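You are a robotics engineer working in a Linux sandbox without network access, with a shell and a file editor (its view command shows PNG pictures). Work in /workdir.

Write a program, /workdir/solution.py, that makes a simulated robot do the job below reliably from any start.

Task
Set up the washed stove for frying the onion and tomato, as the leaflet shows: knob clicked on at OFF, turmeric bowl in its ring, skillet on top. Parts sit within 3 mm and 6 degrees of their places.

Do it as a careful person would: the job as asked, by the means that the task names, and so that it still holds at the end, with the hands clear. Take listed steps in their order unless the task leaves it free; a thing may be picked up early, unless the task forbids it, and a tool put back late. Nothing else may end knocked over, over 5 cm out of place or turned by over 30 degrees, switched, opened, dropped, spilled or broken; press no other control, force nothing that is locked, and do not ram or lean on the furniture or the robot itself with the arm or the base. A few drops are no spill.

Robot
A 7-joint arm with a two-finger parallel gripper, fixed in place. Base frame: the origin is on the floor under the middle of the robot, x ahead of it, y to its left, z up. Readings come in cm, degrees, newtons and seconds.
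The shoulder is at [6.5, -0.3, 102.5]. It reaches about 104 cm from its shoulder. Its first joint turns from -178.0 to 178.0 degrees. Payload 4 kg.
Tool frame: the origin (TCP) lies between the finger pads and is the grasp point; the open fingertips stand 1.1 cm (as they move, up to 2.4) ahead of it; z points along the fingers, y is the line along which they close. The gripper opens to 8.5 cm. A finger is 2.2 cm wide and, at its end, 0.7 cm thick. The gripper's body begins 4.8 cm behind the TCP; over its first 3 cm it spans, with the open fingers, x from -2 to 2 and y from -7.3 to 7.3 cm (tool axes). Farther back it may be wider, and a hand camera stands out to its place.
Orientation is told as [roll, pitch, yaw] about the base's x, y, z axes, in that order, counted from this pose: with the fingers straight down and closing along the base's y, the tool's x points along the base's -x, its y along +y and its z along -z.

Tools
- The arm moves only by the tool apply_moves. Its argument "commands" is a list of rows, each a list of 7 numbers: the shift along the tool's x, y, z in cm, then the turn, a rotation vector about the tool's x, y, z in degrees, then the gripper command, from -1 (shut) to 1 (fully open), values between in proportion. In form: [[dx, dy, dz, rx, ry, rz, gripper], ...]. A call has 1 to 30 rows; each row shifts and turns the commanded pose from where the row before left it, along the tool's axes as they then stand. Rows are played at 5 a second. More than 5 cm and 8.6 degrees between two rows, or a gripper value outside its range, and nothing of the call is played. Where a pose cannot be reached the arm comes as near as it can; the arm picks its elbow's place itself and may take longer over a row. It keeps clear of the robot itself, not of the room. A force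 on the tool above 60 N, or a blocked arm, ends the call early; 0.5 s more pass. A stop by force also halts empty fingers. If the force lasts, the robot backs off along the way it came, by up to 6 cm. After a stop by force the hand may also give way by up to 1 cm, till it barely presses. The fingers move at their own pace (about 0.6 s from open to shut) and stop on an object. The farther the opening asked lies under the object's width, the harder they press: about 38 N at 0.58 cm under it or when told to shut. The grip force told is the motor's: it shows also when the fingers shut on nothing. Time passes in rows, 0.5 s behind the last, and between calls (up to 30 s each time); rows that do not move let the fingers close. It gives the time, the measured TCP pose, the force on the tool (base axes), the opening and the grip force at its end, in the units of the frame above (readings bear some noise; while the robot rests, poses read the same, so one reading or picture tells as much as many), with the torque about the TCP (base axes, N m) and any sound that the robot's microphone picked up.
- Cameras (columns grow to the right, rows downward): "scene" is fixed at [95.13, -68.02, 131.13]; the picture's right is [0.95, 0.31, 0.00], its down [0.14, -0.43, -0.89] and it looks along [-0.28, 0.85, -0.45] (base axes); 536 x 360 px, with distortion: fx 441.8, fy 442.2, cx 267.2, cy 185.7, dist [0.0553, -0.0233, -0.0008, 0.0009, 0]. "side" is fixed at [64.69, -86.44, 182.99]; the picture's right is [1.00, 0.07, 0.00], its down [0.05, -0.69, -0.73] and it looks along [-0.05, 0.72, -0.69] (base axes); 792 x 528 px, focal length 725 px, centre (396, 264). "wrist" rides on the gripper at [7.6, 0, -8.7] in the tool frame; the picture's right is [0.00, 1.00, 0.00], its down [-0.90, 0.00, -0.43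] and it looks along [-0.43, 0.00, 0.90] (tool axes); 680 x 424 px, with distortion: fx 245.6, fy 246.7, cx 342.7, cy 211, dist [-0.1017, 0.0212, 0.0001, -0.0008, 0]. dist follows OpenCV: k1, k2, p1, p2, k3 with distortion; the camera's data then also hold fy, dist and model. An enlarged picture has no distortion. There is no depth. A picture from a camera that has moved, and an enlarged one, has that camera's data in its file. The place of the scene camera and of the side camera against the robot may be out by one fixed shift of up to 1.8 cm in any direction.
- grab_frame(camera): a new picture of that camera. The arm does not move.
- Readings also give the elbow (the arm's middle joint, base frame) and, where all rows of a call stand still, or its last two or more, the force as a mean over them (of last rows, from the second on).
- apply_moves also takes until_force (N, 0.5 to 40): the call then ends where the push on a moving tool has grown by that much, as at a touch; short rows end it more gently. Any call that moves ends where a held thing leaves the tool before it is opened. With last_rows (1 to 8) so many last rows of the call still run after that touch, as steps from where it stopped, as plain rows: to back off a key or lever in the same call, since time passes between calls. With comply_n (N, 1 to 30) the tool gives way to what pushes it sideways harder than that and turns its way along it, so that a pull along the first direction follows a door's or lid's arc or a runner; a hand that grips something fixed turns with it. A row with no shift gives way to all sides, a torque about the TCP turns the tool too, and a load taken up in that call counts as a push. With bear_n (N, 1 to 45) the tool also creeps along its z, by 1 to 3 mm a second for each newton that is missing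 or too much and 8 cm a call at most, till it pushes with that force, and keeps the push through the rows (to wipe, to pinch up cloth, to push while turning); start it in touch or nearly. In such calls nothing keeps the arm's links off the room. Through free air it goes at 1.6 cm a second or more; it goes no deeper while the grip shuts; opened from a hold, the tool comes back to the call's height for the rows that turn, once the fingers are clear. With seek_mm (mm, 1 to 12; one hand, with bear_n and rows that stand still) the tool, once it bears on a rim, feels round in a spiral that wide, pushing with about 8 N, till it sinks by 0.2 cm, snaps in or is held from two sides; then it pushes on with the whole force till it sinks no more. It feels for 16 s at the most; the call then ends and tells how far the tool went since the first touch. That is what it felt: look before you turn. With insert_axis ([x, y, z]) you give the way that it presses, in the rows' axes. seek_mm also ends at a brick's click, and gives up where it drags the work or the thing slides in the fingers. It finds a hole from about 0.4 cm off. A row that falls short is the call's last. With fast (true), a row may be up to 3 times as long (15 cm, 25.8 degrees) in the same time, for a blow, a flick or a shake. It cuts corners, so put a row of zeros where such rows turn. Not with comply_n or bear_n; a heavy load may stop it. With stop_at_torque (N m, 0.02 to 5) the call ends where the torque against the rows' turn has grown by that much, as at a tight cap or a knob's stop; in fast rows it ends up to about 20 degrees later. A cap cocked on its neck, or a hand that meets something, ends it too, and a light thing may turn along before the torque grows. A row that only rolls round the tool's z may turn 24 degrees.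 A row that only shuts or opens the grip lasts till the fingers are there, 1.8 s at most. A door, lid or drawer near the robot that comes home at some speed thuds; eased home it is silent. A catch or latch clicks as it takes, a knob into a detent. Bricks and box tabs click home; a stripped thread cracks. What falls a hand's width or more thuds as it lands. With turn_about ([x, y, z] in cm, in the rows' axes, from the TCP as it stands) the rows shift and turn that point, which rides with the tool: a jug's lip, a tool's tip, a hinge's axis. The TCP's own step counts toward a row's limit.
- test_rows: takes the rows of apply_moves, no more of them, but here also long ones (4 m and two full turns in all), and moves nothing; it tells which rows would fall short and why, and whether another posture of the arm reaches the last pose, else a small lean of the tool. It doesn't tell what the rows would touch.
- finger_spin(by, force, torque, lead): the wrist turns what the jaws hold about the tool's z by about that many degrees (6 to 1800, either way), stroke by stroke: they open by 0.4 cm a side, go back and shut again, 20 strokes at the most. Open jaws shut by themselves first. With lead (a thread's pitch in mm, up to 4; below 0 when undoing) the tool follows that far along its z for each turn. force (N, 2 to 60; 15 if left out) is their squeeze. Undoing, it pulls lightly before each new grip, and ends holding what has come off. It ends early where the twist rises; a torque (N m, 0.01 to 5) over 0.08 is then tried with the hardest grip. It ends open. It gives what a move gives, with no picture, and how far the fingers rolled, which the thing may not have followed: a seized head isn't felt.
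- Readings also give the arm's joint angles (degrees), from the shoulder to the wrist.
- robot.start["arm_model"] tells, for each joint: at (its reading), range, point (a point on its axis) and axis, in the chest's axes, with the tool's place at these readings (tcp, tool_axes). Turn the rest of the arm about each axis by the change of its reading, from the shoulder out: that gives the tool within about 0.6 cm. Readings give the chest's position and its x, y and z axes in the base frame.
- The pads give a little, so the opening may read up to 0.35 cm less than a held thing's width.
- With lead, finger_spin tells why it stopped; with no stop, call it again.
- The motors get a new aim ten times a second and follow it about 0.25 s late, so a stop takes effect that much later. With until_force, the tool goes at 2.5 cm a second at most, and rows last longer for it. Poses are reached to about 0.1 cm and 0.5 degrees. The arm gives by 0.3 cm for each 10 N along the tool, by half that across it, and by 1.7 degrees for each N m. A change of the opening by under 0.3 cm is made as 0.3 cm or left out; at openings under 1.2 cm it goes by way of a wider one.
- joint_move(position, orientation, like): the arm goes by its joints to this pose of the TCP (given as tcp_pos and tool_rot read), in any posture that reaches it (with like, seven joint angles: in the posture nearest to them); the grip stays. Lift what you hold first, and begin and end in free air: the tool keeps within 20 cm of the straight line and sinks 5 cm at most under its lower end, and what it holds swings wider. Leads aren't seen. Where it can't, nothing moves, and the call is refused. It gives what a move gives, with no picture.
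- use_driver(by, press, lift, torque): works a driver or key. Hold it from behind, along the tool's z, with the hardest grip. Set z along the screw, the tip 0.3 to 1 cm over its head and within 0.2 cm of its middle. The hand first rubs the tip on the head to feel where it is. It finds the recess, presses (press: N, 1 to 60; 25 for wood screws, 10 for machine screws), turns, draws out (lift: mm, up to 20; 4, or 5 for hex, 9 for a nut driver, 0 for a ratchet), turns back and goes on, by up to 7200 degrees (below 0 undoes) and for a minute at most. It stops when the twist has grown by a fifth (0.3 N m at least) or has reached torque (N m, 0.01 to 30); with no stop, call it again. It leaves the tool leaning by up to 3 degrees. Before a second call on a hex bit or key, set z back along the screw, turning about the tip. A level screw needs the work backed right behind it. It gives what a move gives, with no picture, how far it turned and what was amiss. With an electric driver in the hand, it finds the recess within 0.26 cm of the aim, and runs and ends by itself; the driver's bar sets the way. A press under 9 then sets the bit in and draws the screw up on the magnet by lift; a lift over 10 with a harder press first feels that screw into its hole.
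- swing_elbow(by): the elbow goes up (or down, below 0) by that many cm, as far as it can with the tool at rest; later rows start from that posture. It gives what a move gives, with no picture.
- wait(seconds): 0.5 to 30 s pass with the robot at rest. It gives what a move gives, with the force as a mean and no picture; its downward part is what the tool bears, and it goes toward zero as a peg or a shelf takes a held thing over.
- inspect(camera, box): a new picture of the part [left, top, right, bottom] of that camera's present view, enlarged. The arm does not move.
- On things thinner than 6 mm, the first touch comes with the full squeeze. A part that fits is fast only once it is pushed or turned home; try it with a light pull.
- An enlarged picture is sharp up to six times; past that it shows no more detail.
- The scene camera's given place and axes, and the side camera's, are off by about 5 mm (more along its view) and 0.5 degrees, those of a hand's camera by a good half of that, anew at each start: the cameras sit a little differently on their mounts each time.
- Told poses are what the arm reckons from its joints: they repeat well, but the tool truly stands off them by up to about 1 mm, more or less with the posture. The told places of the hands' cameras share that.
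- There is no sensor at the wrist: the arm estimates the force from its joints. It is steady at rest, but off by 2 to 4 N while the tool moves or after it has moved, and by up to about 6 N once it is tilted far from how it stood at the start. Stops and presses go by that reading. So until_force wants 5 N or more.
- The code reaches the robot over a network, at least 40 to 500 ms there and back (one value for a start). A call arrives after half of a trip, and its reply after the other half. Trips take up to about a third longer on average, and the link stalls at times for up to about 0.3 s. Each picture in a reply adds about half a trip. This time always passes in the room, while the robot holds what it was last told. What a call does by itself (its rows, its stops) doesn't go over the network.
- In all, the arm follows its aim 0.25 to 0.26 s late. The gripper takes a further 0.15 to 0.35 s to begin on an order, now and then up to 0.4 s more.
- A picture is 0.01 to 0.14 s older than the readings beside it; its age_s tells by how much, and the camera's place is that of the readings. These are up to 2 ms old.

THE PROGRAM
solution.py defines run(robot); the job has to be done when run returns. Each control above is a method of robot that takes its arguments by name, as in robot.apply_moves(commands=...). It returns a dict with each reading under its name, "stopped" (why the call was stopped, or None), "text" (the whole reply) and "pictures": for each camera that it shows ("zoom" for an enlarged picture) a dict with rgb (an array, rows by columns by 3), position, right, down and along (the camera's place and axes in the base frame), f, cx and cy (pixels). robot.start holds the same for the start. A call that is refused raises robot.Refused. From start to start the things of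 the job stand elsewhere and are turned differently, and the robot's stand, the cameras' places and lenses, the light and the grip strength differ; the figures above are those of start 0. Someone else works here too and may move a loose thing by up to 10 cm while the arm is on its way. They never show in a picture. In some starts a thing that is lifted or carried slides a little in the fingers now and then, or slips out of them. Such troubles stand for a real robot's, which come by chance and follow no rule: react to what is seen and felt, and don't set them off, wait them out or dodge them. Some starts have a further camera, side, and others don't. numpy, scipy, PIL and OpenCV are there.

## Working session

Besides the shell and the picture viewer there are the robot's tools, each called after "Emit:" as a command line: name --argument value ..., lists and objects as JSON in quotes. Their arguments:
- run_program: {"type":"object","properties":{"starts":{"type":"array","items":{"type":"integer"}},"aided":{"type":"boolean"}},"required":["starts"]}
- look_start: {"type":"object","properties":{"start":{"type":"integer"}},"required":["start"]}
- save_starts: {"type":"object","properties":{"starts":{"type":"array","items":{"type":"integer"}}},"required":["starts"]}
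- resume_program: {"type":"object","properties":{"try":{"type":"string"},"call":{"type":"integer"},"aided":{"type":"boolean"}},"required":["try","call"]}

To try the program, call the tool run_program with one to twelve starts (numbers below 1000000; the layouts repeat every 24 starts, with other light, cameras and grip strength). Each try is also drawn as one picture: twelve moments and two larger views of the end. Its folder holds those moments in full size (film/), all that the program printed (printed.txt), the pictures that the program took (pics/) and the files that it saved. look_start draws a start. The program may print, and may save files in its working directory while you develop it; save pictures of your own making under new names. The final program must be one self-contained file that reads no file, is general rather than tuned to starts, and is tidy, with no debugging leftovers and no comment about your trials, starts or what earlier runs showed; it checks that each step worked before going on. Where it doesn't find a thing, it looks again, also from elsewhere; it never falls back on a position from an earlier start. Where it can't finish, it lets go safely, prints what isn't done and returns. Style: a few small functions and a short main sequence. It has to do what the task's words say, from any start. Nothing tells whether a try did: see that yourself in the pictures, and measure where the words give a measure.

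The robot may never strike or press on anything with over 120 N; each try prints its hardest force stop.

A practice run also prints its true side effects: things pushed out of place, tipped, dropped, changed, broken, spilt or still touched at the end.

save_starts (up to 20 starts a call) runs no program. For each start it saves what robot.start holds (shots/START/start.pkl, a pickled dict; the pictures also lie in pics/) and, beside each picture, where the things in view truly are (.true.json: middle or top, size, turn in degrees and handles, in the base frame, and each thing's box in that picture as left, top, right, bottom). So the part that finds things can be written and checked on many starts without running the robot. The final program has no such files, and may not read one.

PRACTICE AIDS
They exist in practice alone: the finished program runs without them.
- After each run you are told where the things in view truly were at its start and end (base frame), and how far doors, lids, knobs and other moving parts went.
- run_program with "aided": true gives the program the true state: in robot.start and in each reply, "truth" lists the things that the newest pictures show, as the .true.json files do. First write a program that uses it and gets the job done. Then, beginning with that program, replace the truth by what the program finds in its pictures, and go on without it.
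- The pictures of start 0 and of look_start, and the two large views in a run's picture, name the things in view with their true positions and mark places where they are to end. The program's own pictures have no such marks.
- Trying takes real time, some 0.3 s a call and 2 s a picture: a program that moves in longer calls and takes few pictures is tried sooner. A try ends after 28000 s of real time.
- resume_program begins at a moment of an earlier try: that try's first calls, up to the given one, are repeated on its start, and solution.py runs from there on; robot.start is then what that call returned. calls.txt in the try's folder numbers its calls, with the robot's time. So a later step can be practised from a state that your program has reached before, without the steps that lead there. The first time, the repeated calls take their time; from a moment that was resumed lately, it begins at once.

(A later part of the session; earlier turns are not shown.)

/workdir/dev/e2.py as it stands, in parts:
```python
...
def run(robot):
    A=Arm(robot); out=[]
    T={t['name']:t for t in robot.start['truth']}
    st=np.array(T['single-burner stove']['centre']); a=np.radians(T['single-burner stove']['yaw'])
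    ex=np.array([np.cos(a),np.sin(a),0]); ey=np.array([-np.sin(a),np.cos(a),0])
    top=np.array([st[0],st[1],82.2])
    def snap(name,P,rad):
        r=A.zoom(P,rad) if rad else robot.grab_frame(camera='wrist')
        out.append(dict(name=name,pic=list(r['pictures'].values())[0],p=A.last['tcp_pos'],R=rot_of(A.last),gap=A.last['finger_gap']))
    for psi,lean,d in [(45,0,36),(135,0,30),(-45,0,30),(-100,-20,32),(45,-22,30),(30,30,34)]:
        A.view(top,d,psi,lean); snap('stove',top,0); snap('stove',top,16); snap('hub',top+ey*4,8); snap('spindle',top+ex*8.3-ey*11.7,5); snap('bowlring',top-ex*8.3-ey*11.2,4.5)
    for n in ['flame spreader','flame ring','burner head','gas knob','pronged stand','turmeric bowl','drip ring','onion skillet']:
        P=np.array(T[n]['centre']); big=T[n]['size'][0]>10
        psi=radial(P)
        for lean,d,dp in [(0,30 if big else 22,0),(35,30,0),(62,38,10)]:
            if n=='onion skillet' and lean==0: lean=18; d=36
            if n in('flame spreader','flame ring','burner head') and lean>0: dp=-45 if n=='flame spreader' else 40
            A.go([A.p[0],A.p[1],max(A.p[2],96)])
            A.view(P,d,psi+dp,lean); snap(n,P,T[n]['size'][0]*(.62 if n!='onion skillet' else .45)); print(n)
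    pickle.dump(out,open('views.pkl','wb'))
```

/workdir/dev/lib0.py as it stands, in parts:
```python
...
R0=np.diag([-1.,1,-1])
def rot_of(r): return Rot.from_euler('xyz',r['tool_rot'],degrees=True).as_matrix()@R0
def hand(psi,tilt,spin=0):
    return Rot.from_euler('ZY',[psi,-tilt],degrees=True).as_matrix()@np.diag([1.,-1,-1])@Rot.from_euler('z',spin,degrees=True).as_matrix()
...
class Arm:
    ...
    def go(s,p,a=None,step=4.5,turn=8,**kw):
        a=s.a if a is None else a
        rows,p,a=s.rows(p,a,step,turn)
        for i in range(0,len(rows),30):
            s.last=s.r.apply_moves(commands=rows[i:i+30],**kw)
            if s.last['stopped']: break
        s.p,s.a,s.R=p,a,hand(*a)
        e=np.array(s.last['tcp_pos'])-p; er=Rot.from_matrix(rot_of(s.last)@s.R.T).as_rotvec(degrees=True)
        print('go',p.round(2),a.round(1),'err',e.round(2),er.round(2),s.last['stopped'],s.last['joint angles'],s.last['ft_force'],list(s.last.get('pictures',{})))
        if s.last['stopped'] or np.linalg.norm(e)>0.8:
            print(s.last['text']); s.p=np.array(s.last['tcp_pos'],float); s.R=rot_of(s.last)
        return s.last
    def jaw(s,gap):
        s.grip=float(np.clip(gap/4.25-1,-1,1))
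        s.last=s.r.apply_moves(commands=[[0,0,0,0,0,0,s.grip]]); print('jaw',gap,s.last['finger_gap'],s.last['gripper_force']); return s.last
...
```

```bash
cd /workdir/dev && python3 - <<'E'
s=open('lib0.py').read()
s=s.replace("print(s.last['text']); s.p=np.array(s.last['tcp_pos'],float); s.R=rot_of(s.last)","""print([l for l in s.last['text'].split('\\n') if 'reach' in l or 'stop' in l]); s.sync()""")
s=s.replace("    def jaw(","""    def sync(s):
        s.p=np.array(s.last['tcp_pos'],float); s.R=rot_of(s.last)
        v=Rot.from_matrix(s.R@hand(*s.a).T).as_rotvec(degrees=True); psi=np.radians(s.a[0])
        s.a=s.a+[v[2],v[0]*np.sin(psi)-v[1]*np.cos(psi),0]
    def jaw(""")
open('lib0.py','w').write(s)
s=open('e2.py').read()
s=s.replace("[(0,30 if big else 22,0),(35,30,0),(62,38,10)]","[(0,30 if big else 22,0),(30,26,0),(55,26,0)]")
s=s.replace("if n in('flame spreader','flame ring','burner head') and lean>0: dp=-45 if n=='flame spreader' else 40","if n in('flame spreader','flame ring','burner head') and lean>0: d=20; lean=min(lean,50)\n            if n in ('pronged stand','onion skillet') and lean>40: d=36")
open('e2.py','w').write(s)
E
cat lib0.py e2.py > ../solution.py
```

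```text
(no output)
```

Emit:
run_program --starts '[3]' --aided true

```text
start 3: the program ran to its end; ended at 117 s after 108 calls; force stops 0; side effects: none; picture: runs/006_start3/film.png
truly, at the start (base frame, cm): single-burner stove middle [62.6, 41.7, 78.6], turned -44.0 degrees; drip ring middle [78.5, 3.4, 74.7], turned 137.0 degrees; burner head middle [40.6, 51.9, 75.8], turned -108.0 degrees; flame ring middle [30.2, 47.7, 74.7], turned 14.0 degrees; flame spreader middle [36.5, 38.9, 74.8], turned 111.0 degrees; pronged stand middle [46.2, 74.3, 76.7], turned 93.0 degrees; turmeric bowl middle [68.5, 13.4, 75.3], turned 62.0 degrees; onion skillet middle [90.2, 20.3, 76.8], turned -49.0 degrees; gas knob middle [28.5, 67.6, 75.3], turned -28.0 degrees
truly, at the end (base frame, cm): single-burner stove middle [62.6, 41.7, 78.6], turned -44.0 degrees; drip ring middle [78.5, 3.4, 74.7], turned 137.0 degrees; burner head middle [40.6, 51.9, 75.8], turned -108.0 degrees; flame ring middle [30.2, 47.7, 74.7], turned 14.0 degrees; flame spreader middle [36.5, 38.9, 74.8], turned 111.0 degrees; pronged stand middle [46.2, 74.3, 76.7], turned 93.0 degrees; turmeric bowl middle [68.5, 13.4, 75.3], turned 62.0 degrees; onion skillet middle [90.2, 20.3, 76.8], turned -49.0 degrees; gas knob middle [28.5, 67.6, 75.3], turned -28.0 degrees
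[ 0.08 -0.09  0.08] None [-30.4, 64.0, -65.9, 136.2, -30.8, -69.1, 61.3] [0.1, -0.8, 2.0] []
turmeric bowl
go [58.57 11.27 96.  ] [12.1 55.5  0. ] err [ 0.03  0.11 -0.06] [ 0.03  0.11 -0.02] None [-37.9, 47.9, -76.9, 132.5, -48.5, -54.9, 68.1] [0.6, -1.7, 0.7] []
go [54.83 10.47 81.27] [12.1 80.5  0. ] err [2.08 0.43 7.77] [-2.87 12.88 -0.09] None [-30.8, 76.3, -68.1, 145.0, -15.2, -90.9, 63.9] [1.1, -0.5, 1.5] []
['out of reach, approached as far as the arm can: row 2 (row 2: joint 4 at its end (1 is at the shoulder); short by 0.5 cm and 1.0 degrees)']
turmeric bowl
go [56.91 10.9  96.  ] [12.  67.3  0. ] err [-0.04  0.06 -0.04] [0.34 0.27 0.01] None [-35.6, 67.2, -82.7, 143.8, -30.7, -84.0, 67.7] [0.2, -1.5, -0.6] []
go [75.37  3.25 93.58] [ 2.7 25.5  0. ] err [ 0.03  0.07 -0.11] [ 0.19 -0.09  0.2 ] None [-28.2, 66.3, -83.6, 72.2, -97.6, -72.0, 137.4] [2.7, -1.5, 0.9] []
drip ring
go [75.37  3.25 96.  ] [ 2.7 25.5  0. ] err [ 0.02 -0.01 -0.1 ] [0.27 0.11 0.34] None [-27.8, 64.6, -84.6, 69.8, -99.7, -74.0, 139.5] [1.0, 0.1, -0.1] []
go [68.36  2.92 86.02] [ 2.7 55.5  0. ] err [ 0.    0.03 -0.08] [0.11 0.11 0.08] None [-39.9, 71.6, -71.0, 120.3, -35.0, -62.4, 77.0] [1.0, -0.8, 1.9] []
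drip ring
go [68.36  2.92 96.  ] [ 2.7 55.5  0. ] err [ 0.01  0.05 -0.02] [0.16 0.21 0.06] None [-43.2, 58.2, -78.8, 117.1, -52.7, -55.3, 84.4] [0.9, -0.7, 0.3] []
go [64.53  2.74 80.67] [ 2.7 80.5  0. ] err [ 0.01  0.12 -0.13] [0.13 0.01 0.2 ] None [-37.0, 93.2, -47.7, 128.4, 19.7, -92.4, 59.5] [1.5, -1.1, 1.1] []
drip ring
go [64.53  2.74 96.  ] [ 2.7 80.5  0. ] err [-0.01  0.06 -0.01] [0.19 0.21 0.3 ] None [-40.2, 72.1, -66.0, 136.7, -4.3, -86.0, 60.7] [-0.6, -1.4, -0.2] []
go [79.82 17.8  99.49] [13.6 43.5  0. ] err [ 0.02  0.09 -0.07] [0.02 0.21 0.31] None [-17.0, 57.2, -69.9, 75.1, -95.3, -49.1, 130.3] [-0.3, -1.0, 0.2] []
onion skillet
go [79.82 17.8  99.49] [13.6 43.5  0. ] err [ 0.04  0.04 -0.09] [0.05 0.11 0.31] None [-17.1, 57.2, -69.9, 75.2, -95.2, -49.0, 130.3] [-0.7, 0.0, 0.5] []
go [80.33 17.92 88.12] [13.6 55.5  0. ] err [ 0.05  0.05 -0.02] [ 0.35 -0.02  0.24] None [-18.7, 67.3, -61.6, 92.0, -47.0, -41.2, 86.7] [-0.8, -0.3, 0.3] []
onion skillet
go [80.33 17.92 96.  ] [13.6 55.5  0. ] err [ 0.03  0.03 -0.02] [0.31 0.18 0.24] None [-19.2, 58.5, -63.1, 89.5, -62.7, -38.2, 97.0] [-0.2, -1.1, 0.4] []
go [68.64 15.1  88.5 ] [13.6 80.5  0. ] err [ 0.04  0.03 -0.02] [0.36 0.28 0.21] None [-27.3, 83.1, -60.2, 123.9, 5.8, -80.0, 62.1] [1.2, -3.2, 1.2] []
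onion skillet
```

```bash
cd /workdir; cp runs/006_start3/views.pkl dev/views3.pkl; python3 - <<'E'
import pickle,cv2,numpy as np
V=pickle.load(open('dev/views3.pkl','rb'))
print([(i,v['name']) for i,v in enumerate(V)][28:])
def mont(idx,cols,sc,out):
    ims=[cv2.resize(V[i]['pic']['rgb'][:,:,::-1],None,fx=sc,fy=sc,interpolation=cv2.INTER_AREA) for i in idx]
    ims=[(255*(i/255.)**0.75).astype(np.uint8) for i in ims]
    cv2.imwrite(out,np.vstack([np.hstack(ims[i:i+cols]) for i in range(0,len(ims),cols)]))
mont([32,35,38,41,44,47,50,28,27],3,.75,'view/a.png')
mont([51,52,53,49],2,1,'view/b.png')
E
```

```text
[(28, 'spindle'), (29, 'bowlring'), (30, 'flame spreader'), (31, 'flame spreader'), (32, 'flame spreader'), (33, 'flame ring'), (34, 'flame ring'), (35, 'flame ring'), (36, 'burner head'), (37, 'burner head'), (38, 'burner head'), (39, 'gas knob'), (40, 'gas knob'), (41, 'gas knob'), (42, 'pronged stand'), (43, 'pronged stand'), (44, 'pronged stand'), (45, 'turmeric bowl'), (46, 'turmeric bowl'), (47, 'turmeric bowl'), (48, 'drip ring'), (49, 'drip ring'), (50, 'drip ring'), (51, 'onion skillet'), (52, 'onion skillet'), (53, 'onion skillet')]
```

View /workdir/view/a.png

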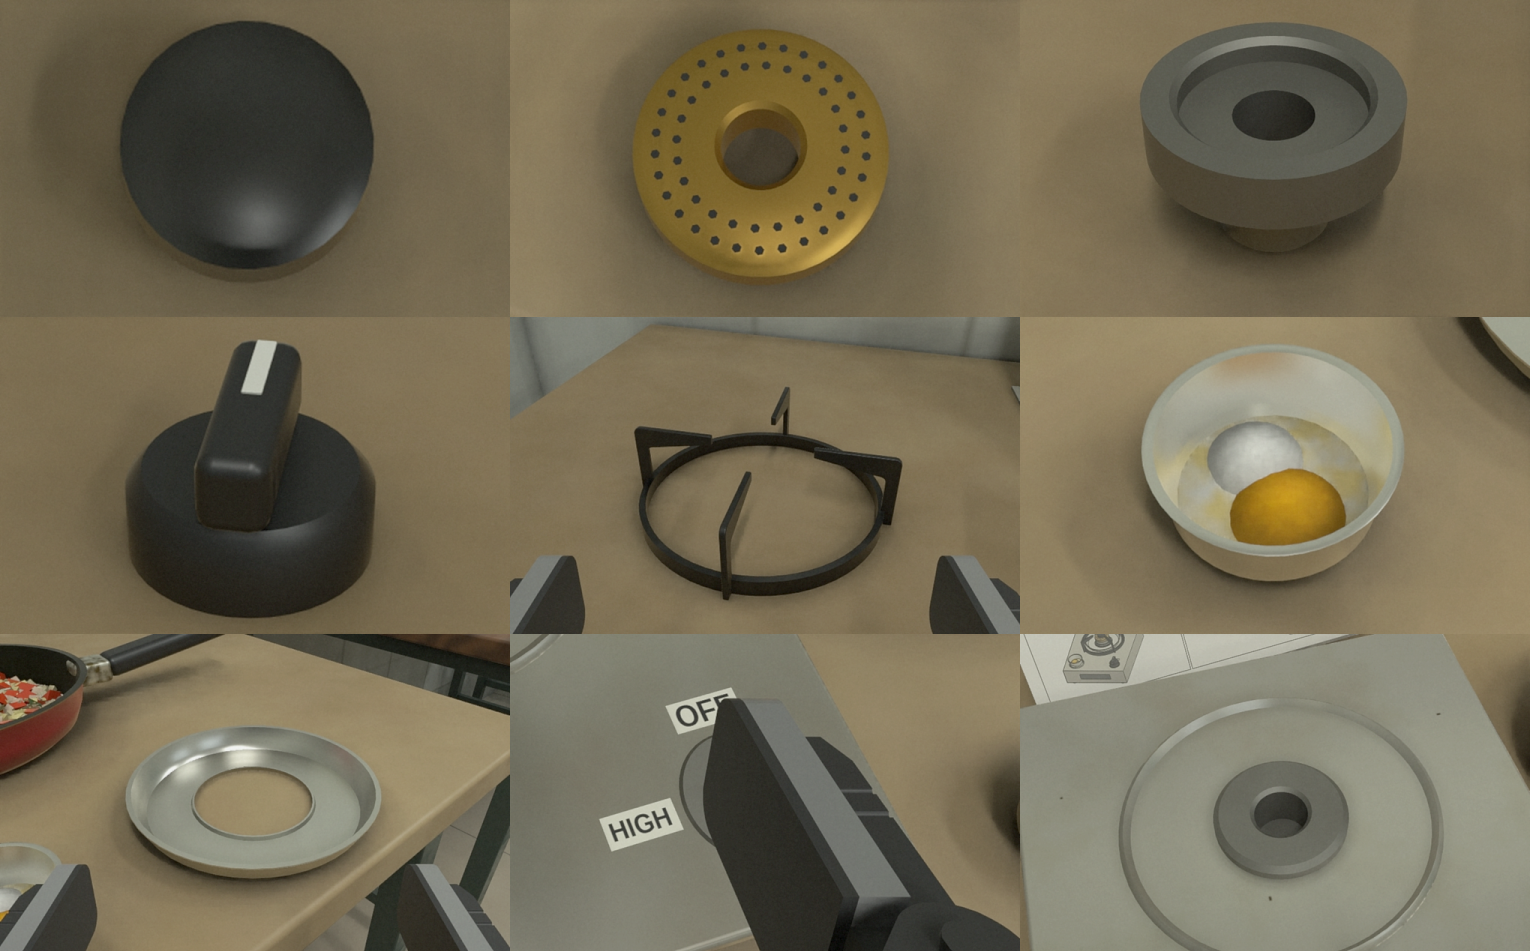

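View /workdir/view/b.png

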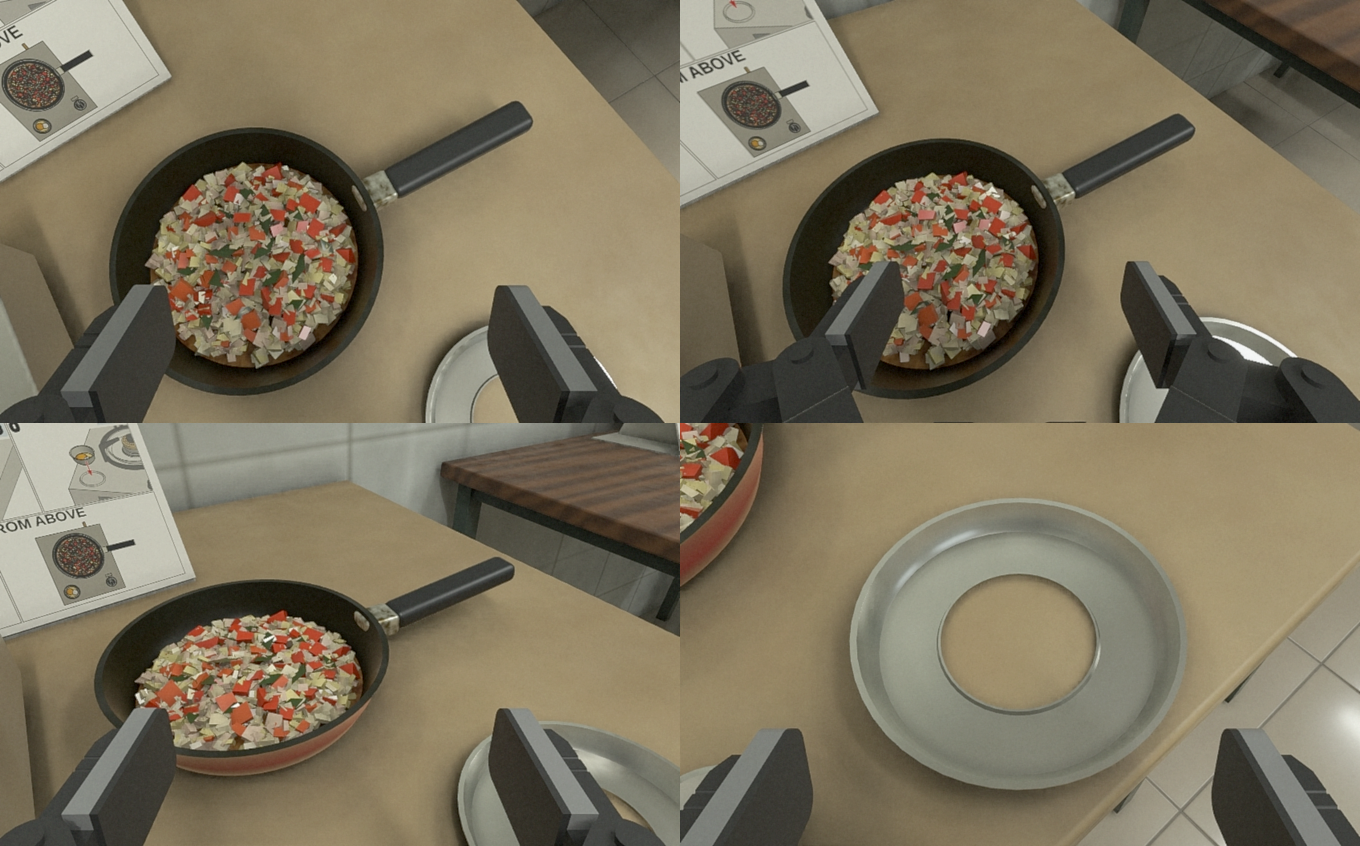

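```bash
cd /workdir/dev && cat > vis0.py <<'E'
import numpy as np, cv2, pickle, json
from scipy.spatial.transform import Rotation as Rot
from scipy.optimize import least_squares
class View:
    def __init__(s,pic,mount=np.zeros(6)):
        s.pic=pic; s.rgb=pic['rgb']; s.img=cv2.GaussianBlur(np.sqrt(pic['rgb'].astype(np.float32)+4)*16,(0,0),0.8)
        s.R0=Rot.from_matrix(np.array([pic['right'],pic['down'],pic['along']]).T).as_matrix(); s.c0=np.array(pic['position'],float)
        s.set(mount)
    def set(s,m):
        s.c=s.c0+s.R0@m[:3]; s.R=s.R0@Rot.from_rotvec(m[3:],degrees=True).as_matrix()
    def project(s,P):
        X=(P-s.c)@s.R; u=X[...,:2]/np.maximum(X[...,2:],.1); p=s.pic
        if 'dist' in p:
            k1,k2,p1,p2,_=p['dist']; x,y=u[...,0],u[...,1]; r=x*x+y*y; k=1+k1*r+k2*r*r
            u=np.stack([x*k+2*p1*x*y+p2*(r+2*x*x),y*k+p1*(r+2*y*y)+2*p2*x*y],-1)
        return u*[p['f'],p.get('fy',p['f'])]+[p['cx'],p['cy']]
    def sample(s,uv,img=None):
        uv=uv.astype(np.float32)
        return cv2.remap(s.img if img is None else img,uv[...,0],uv[...,1],cv2.INTER_LINEAR,borderMode=cv2.BORDER_REPLICATE)
    def inside(s,uv): return (uv[...,0]>2)&(uv[...,1]>2)&(uv[...,0]<s.rgb.shape[1]-3)&(uv[...,1]<s.rgb.shape[0]-3)
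    def ortho(s,c,yaw,half,res):
        g=np.arange(-half,half+res/2,res); X,Y=np.meshgrid(g,-g); a=np.radians(yaw)
        P=np.stack([c[0]+X*np.cos(a)-Y*np.sin(a),c[1]+X*np.sin(a)+Y*np.cos(a),X*0+c[2]],-1)
        return s.sample(s.project(P),s.rgb)
    def edges(s,P,T,w):
        uv=s.project(P); t=s.project(P+T*.01)-uv; t/=np.linalg.norm(t,axis=1,keepdims=True)+1e-9; n=t[:,::-1]*[1,-1]
        o=np.arange(-w-1,w+1.01,.5)
        I=sum(s.sample(uv[:,None]+n[:,None]*o[None,:,None]+t[:,None]*k) for k in(-1.5,0,1.5))/3
        g=np.linalg.norm(I[:,2:]-I[:,:-2],axis=2); o=o[1:-1]
        pk=(g[:,1:-1]>=g[:,:-2])&(g[:,1:-1]>g[:,2:])
        k=np.argmax(g[:,1:-1]*pk*np.exp(-.5*(o[1:-1]/w)**2),1)+1; i=np.arange(len(k))
        a,b,c=g[i,k-1],g[i,k],g[i,k+1]; d=o[k]+.25*(a-c)/np.minimum(a-2*b+c,-1e-6)
        ok=pk[i,k-1]&s.inside(uv)&(b>2.5)
        return uv+n*np.clip(d,-w,w)[:,None],n,ok,b
def circle(x,y,z,r,n=72):
    a=np.arange(n)*2*np.pi/n
    return np.c_[x+r*np.cos(a),y+r*np.sin(a),a*0+z],np.c_[-np.sin(a),np.cos(a),a*0]
def line(a,b,n):
    a,b=np.array(a,float),np.array(b,float); t=(np.arange(n)+.5)/n
    return a+(b-a)*t[:,None],np.tile((b-a)/np.linalg.norm(b-a),(n,1))
def join(L): return np.vstack([l[0] for l in L]),np.vstack([l[1] for l in L])
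def rect(x,y,z,w,h,n=8):
    c=[(x-w/2,y-h/2,z),(x+w/2,y-h/2,z),(x+w/2,y+h/2,z),(x-w/2,y+h/2,z)]
    return join([line(c[i],c[(i+1)%4],n) for i in range(4)])
def Rz(a): return Rot.from_euler('z',a,degrees=True).as_matrix()
E
python3 - <<'E'
from vis0 import *
V=pickle.load(open('views3.pkl','rb'))
v=View(V[1]['pic'])
o=v.ortho([62.6,41.7,82.2],-44,17,1/30)[:,:,::-1].copy()
for k in range(-16,17,2):
    p=int(510+k*30); cv2.line(o,(p,0),(p,8),(0,255,255)); cv2.putText(o,str(k),(p-5,20),0,.4,(0,255,255)); cv2.line(o,(0,p),(8,p),(0,255,255)); cv2.putText(o,str(-k),(10,p+3),0,.4,(0,255,255))
cv2.imwrite('../view/a.png',o)
E
```

```text
(no output)
```

View /workdir/view/a.png

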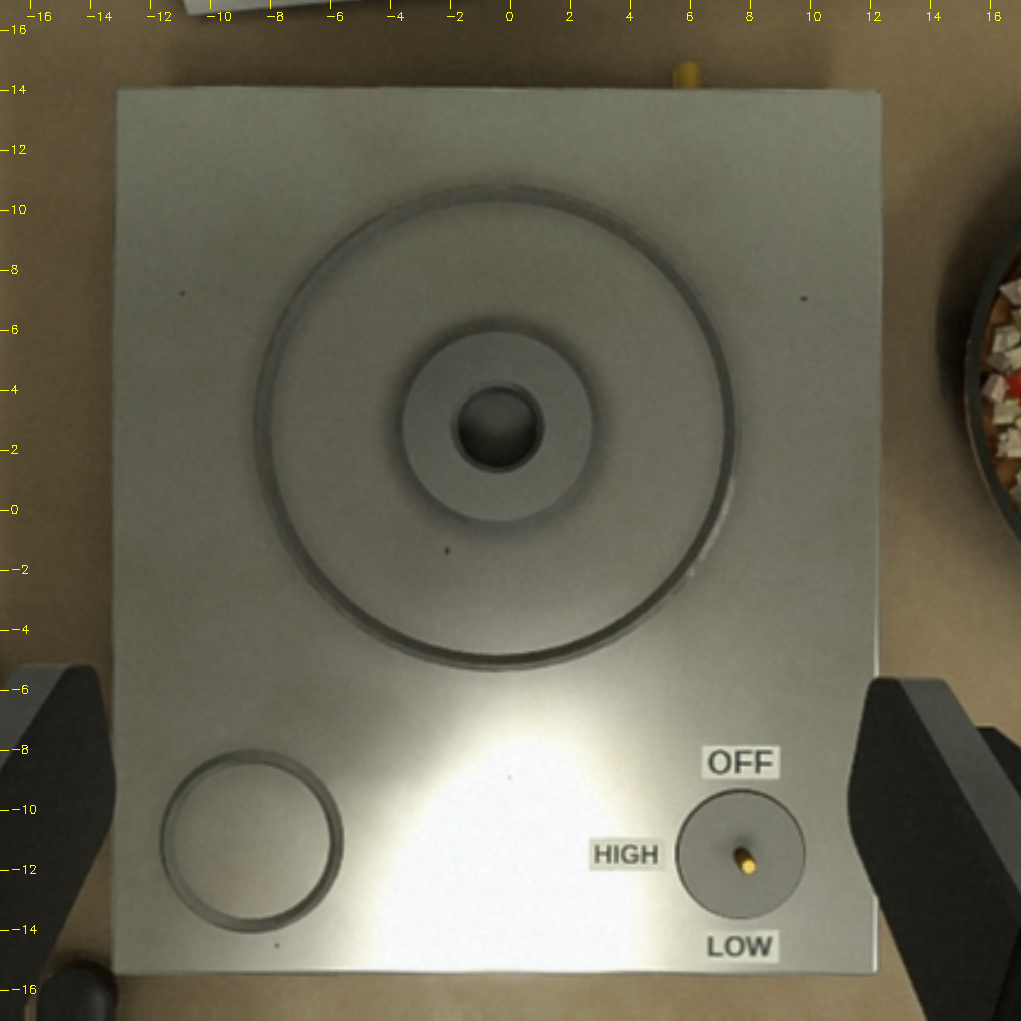

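```bash
cd /workdir/dev && cat >> vis0.py <<'E'
def tip(gap): return 1.1+np.sqrt(5.75**2-(gap/2-.55)**2)-4.4
def finger_mask(v,p,R,gap,grow=3):
    m=np.zeros(v.rgb.shape[:2],np.uint8); t=tip(gap); h=gap/2
    for sg in(1,-1):
        for pts in ([(1.2,h-.1,t+.1),(1.2,h+.8,t+.1),(1.2,h+1.6,t-2.5),(1.2,h-.1,t-4.2),(1.2,h+1.6,t-4.2)],
                    [(1.5,h+.2,t-3.3),(1.5,h+2.2,t-3.3),(2,h+3.4,t-5.2),(2,h+3.4,-6),(2,h-.8,t-5.2),(2,0.3,-6)],
                    [(3.2,0,-5.6),(2.5,4,-5.6),(3.2,0,-6.5),(2.5,4,-6.5)]):
            Q=np.array([(sx*x,sg*y,z) for x,y,z in pts for sx in(1,-1)])
            W=p+Q@R.T
            # subdivide for distortion
            W=np.vstack([W]+[(W[:,None]*k+W[None]*(1-k)).reshape(-1,3) for k in(.25,.5)])
            cv2.fillConvexPoly(m,cv2.convexHull(np.clip(v.project(W),-5000,5000).astype(np.int32)),1)
    return cv2.dilate(m,np.ones((2*grow+1,)*2,np.uint8))
E
cat > ba.py <<'E'
from vis0 import *
import sys
V=pickle.load(open('views3.pkl','rb'))[:30]
W=[View(v['pic']) for v in V]; M=[finger_mask(w,np.array(v['p']),v['R'],v['gap']) for w,v in zip(W,V)]
par=dict(m0=0,m1=0,m2=0,m3=0,m4=0,m5=0,x=62.6+(-.4*.72+2.75*.69),y=41.7+(.4*.69+2.75*.72),z=81.6,yaw=-44.3,
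 hw=13,yb=11.5,yf=-18.5,ze=-.05,holer=1.5,holez=1.0,bx=-8.35,by=-14,sx=8.3,sy=-14.4,pr=2.2,pz=.05,lo=3.1,lw=2.6,lh=1.1,hx=-3.9,beadr=7.9,beadz=.25,br=2.9,bz=.2)
K=list(par); x=np.array([par[k] for k in K],float)
def model(q):
    return join([rect(0,(q['yb']+q['yf'])/2,q['ze'],2*q['hw'],q['yb']-q['yf'],30),circle(0,0,q['holez'],q['holer'],40),circle(q['sx'],q['sy'],q['pz'],q['pr'],40),
      rect(q['sx'],q['sy']+q['lo'],0,q['lw'],q['lh']),rect(q['sx'],q['sy']-q['lo'],0,q['lw']-.1,q['lh']),rect(q['sx']+q['hx'],q['sy'],0,q['lw'],q['lh']),
      circle(0,0,q['beadz'],q['beadr'],90),circle(q['bx'],q['by'],q['bz'],q['br'],50)])
def world(x):
    q=dict(zip(K,x)); P,T=model(q); R=Rz(q['yaw']); return P@R.T+[q['x'],q['y'],q['z']],T@R.T
x0=x.copy()
for it,wcm in enumerate([.6,.6,.5,.4,.3,.3,.2,.2,.15,.12,.1,.1]):
    P,T=world(x); obs=[]
    for w,m in zip(W,M):
        w.set(x[:6]); s=w.pic['f']/np.linalg.norm(P.mean(0)-w.c)
        uv,n,ok,b=w.edges(P,T,max(2,round(wcm*s))); ok&=w.sample(w.project(P)[None],m)[0]==0
        obs.append((uv[ok],n[ok],ok,s))
    def res(x):
        P,T=world(x); out=[]
        for w,(uv,n,ok,s) in zip(W,obs):
            w.set(x[:6]); out.append(((w.project(P[ok])-uv)*n).sum(1)/s)
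        return np.concatenate(out+[(x-x0)*.05])
    r=least_squares(res,x,loss='cauchy',f_scale=wcm/3,max_nfev=8); x=r.x
    print(it,np.median(abs(r.fun)).round(4))
print({k:round(float(v),3) for k,v in zip(K,x)})
pickle.dump(dict(zip(K,x)),open('ba3.pkl','wb'))
P,T=world(x); ims=[]
for i in [0,2,3,8,12,27]:
    w=W[i]; w.set(x[:6]); im=w.rgb[:,:,::-1].copy(); im[M[i]>0,2]+=30
    for u in w.project(P): cv2.circle(im,tuple(np.clip(u*16,-1e6,1e6).astype(int)),12,(0,255,0),-1,cv2.LINE_AA,4)
    ims.append(im)
cv2.imwrite('../view/a.png',np.vstack([np.hstack(ims[i:i+2]) for i in(0,2,4)]))
for w,(uv,n,ok,s) in zip(W,obs):
    if ok.sum()>20:
        e=((w.project(P[ok])-uv)*n).sum(1)/s; print(np.round(np.linalg.lstsq(n,np.clip(e,-.1,.1),rcond=None)[0],3),end=' ')
E
time python3 ba.py
```

```text
0 0.0818
1 0.0572
2 0.0489
3 0.0418
4 0.039
5 0.0385
6 0.0354
7 0.0358
8 0.0344
9 0.0332
10 0.0324
11 0.0322
{'m0': 0.191, 'm1': -0.055, 'm2': 0.004, 'm3': -0.198, 'm4': 0.138, 'm5': 0.788, 'x': 64.314, 'y': 43.641, 'z': 81.973, 'yaw': -44.947, 'hw': 12.816, 'yb': 11.403, 'yf': -18.185, 'ze': 0.014, 'holer': 1.471, 'holez': 0.409, 'bx': -8.311, 'by': -14.039, 'sx': 8.179, 'sy': -14.221, 'pr': 2.195, 'pz': 0.048, 'lo': 3.105, 'lw': 2.149, 'lh': 0.637, 'hx': -3.824, 'beadr': 7.547, 'beadz': 0.137, 'br': 2.84, 'bz': 0.143}Traceback (most recent call last):
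  File "/workdir/dev/ba.py", line 35, in <module>
    cv2.imwrite('../view/a.png',np.vstack([np.hstack(ims[i:i+2]) for i in(0,2,4)]))
                                           ~~~~~~~~~^^^^^^^^^^^^
    return _nx.concatenate(arrs, 1, dtype=dtype, casting=casting)
           ~~~~~~~~~~~~~~~^^^^^^^^^^^^^^^^^^^^^^^^^^^^^^^^^^^^^^^
ValueError: all the input array dimensions except for the concatenation axis must match exactly, but along dimension 0, the array at index 0 has size 424 and the array at index 1 has size 423

real	0m5.892s
user	0m10.410s
sys	0m0.214s
```

View /workdir/view/a.png

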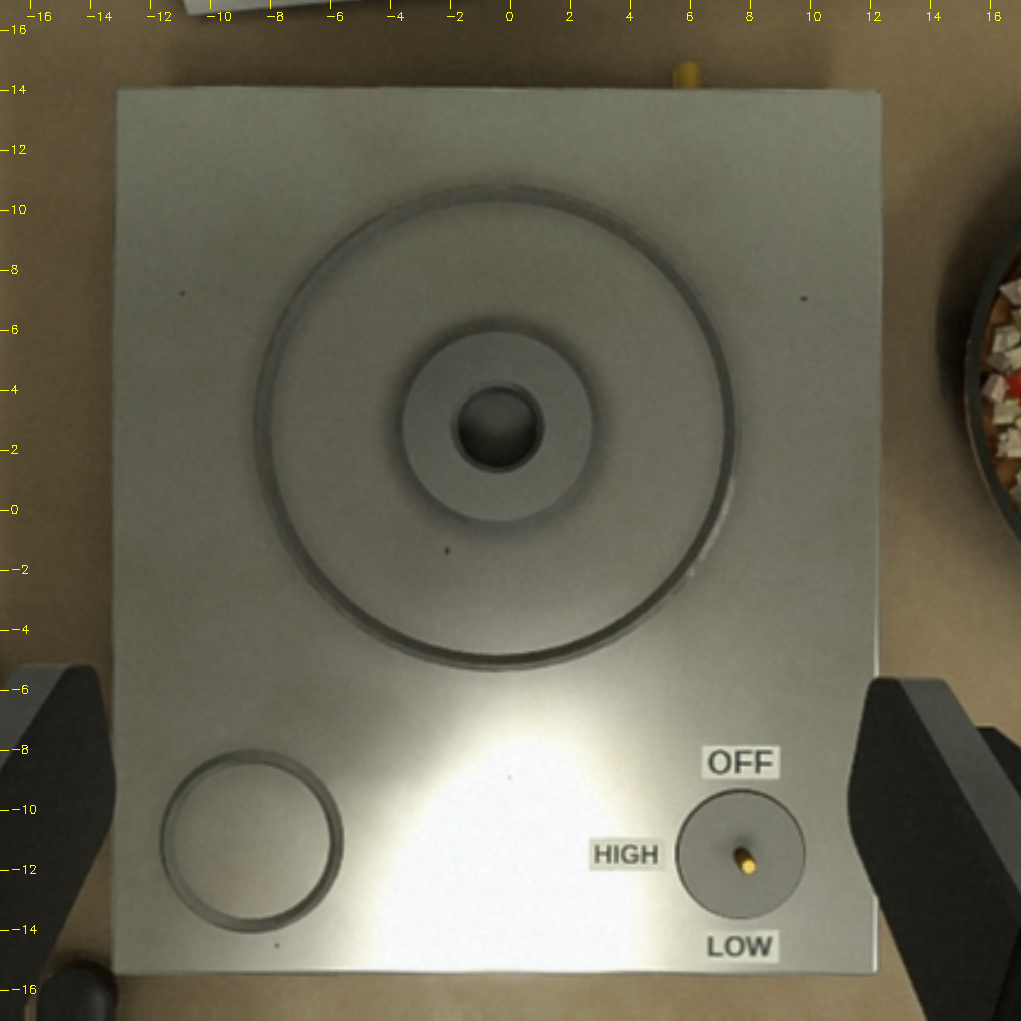

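```bash
cd /workdir/dev && sed -i 's/ims.append(im)/ims.append(cv2.resize(im,(680,424)))/' ba.py && python3 ba.py | tail -2
```

```text
{'m0': 0.191, 'm1': -0.055, 'm2': 0.004, 'm3': -0.198, 'm4': 0.138, 'm5': 0.788, 'x': 64.314, 'y': 43.641, 'z': 81.973, 'yaw': -44.947, 'hw': 12.816, 'yb': 11.403, 'yf': -18.185, 'ze': 0.014, 'holer': 1.471, 'holez': 0.409, 'bx': -8.311, 'by': -14.039, 'sx': 8.179, 'sy': -14.221, 'pr': 2.195, 'pz': 0.048, 'lo': 3.105, 'lw': 2.149, 'lh': 0.637, 'hx': -3.824, 'beadr': 7.547, 'beadz': 0.137, 'br': 2.84, 'bz': 0.143}
[0.028 0.068] [0.    0.047] [-0.013  0.008] [-0.024 -0.014] [0.01  0.002] [0.022 0.005] [ 0.026 -0.004] [ 0.005 -0.018] [ 0.026 -0.036] [-0.009  0.003] [0.032 0.002] [-0.004  0.002] [-0.019 -0.005] [-0.007 -0.036] [-0.    -0.028] [0.024 0.005] [-0.004  0.   ] [-0.029 -0.002] [-0.017 -0.045] [-0.003 -0.032] [ 0.003 -0.003] [-0.021  0.005] [-0.014 -0.012] [-0.006 -0.034] [-0.048 -0.026] [0.005 0.012] [-0.03   0.003] [-0.041 -0.022] [-0.037 -0.028] [ 0.009 -0.01 ] 
```

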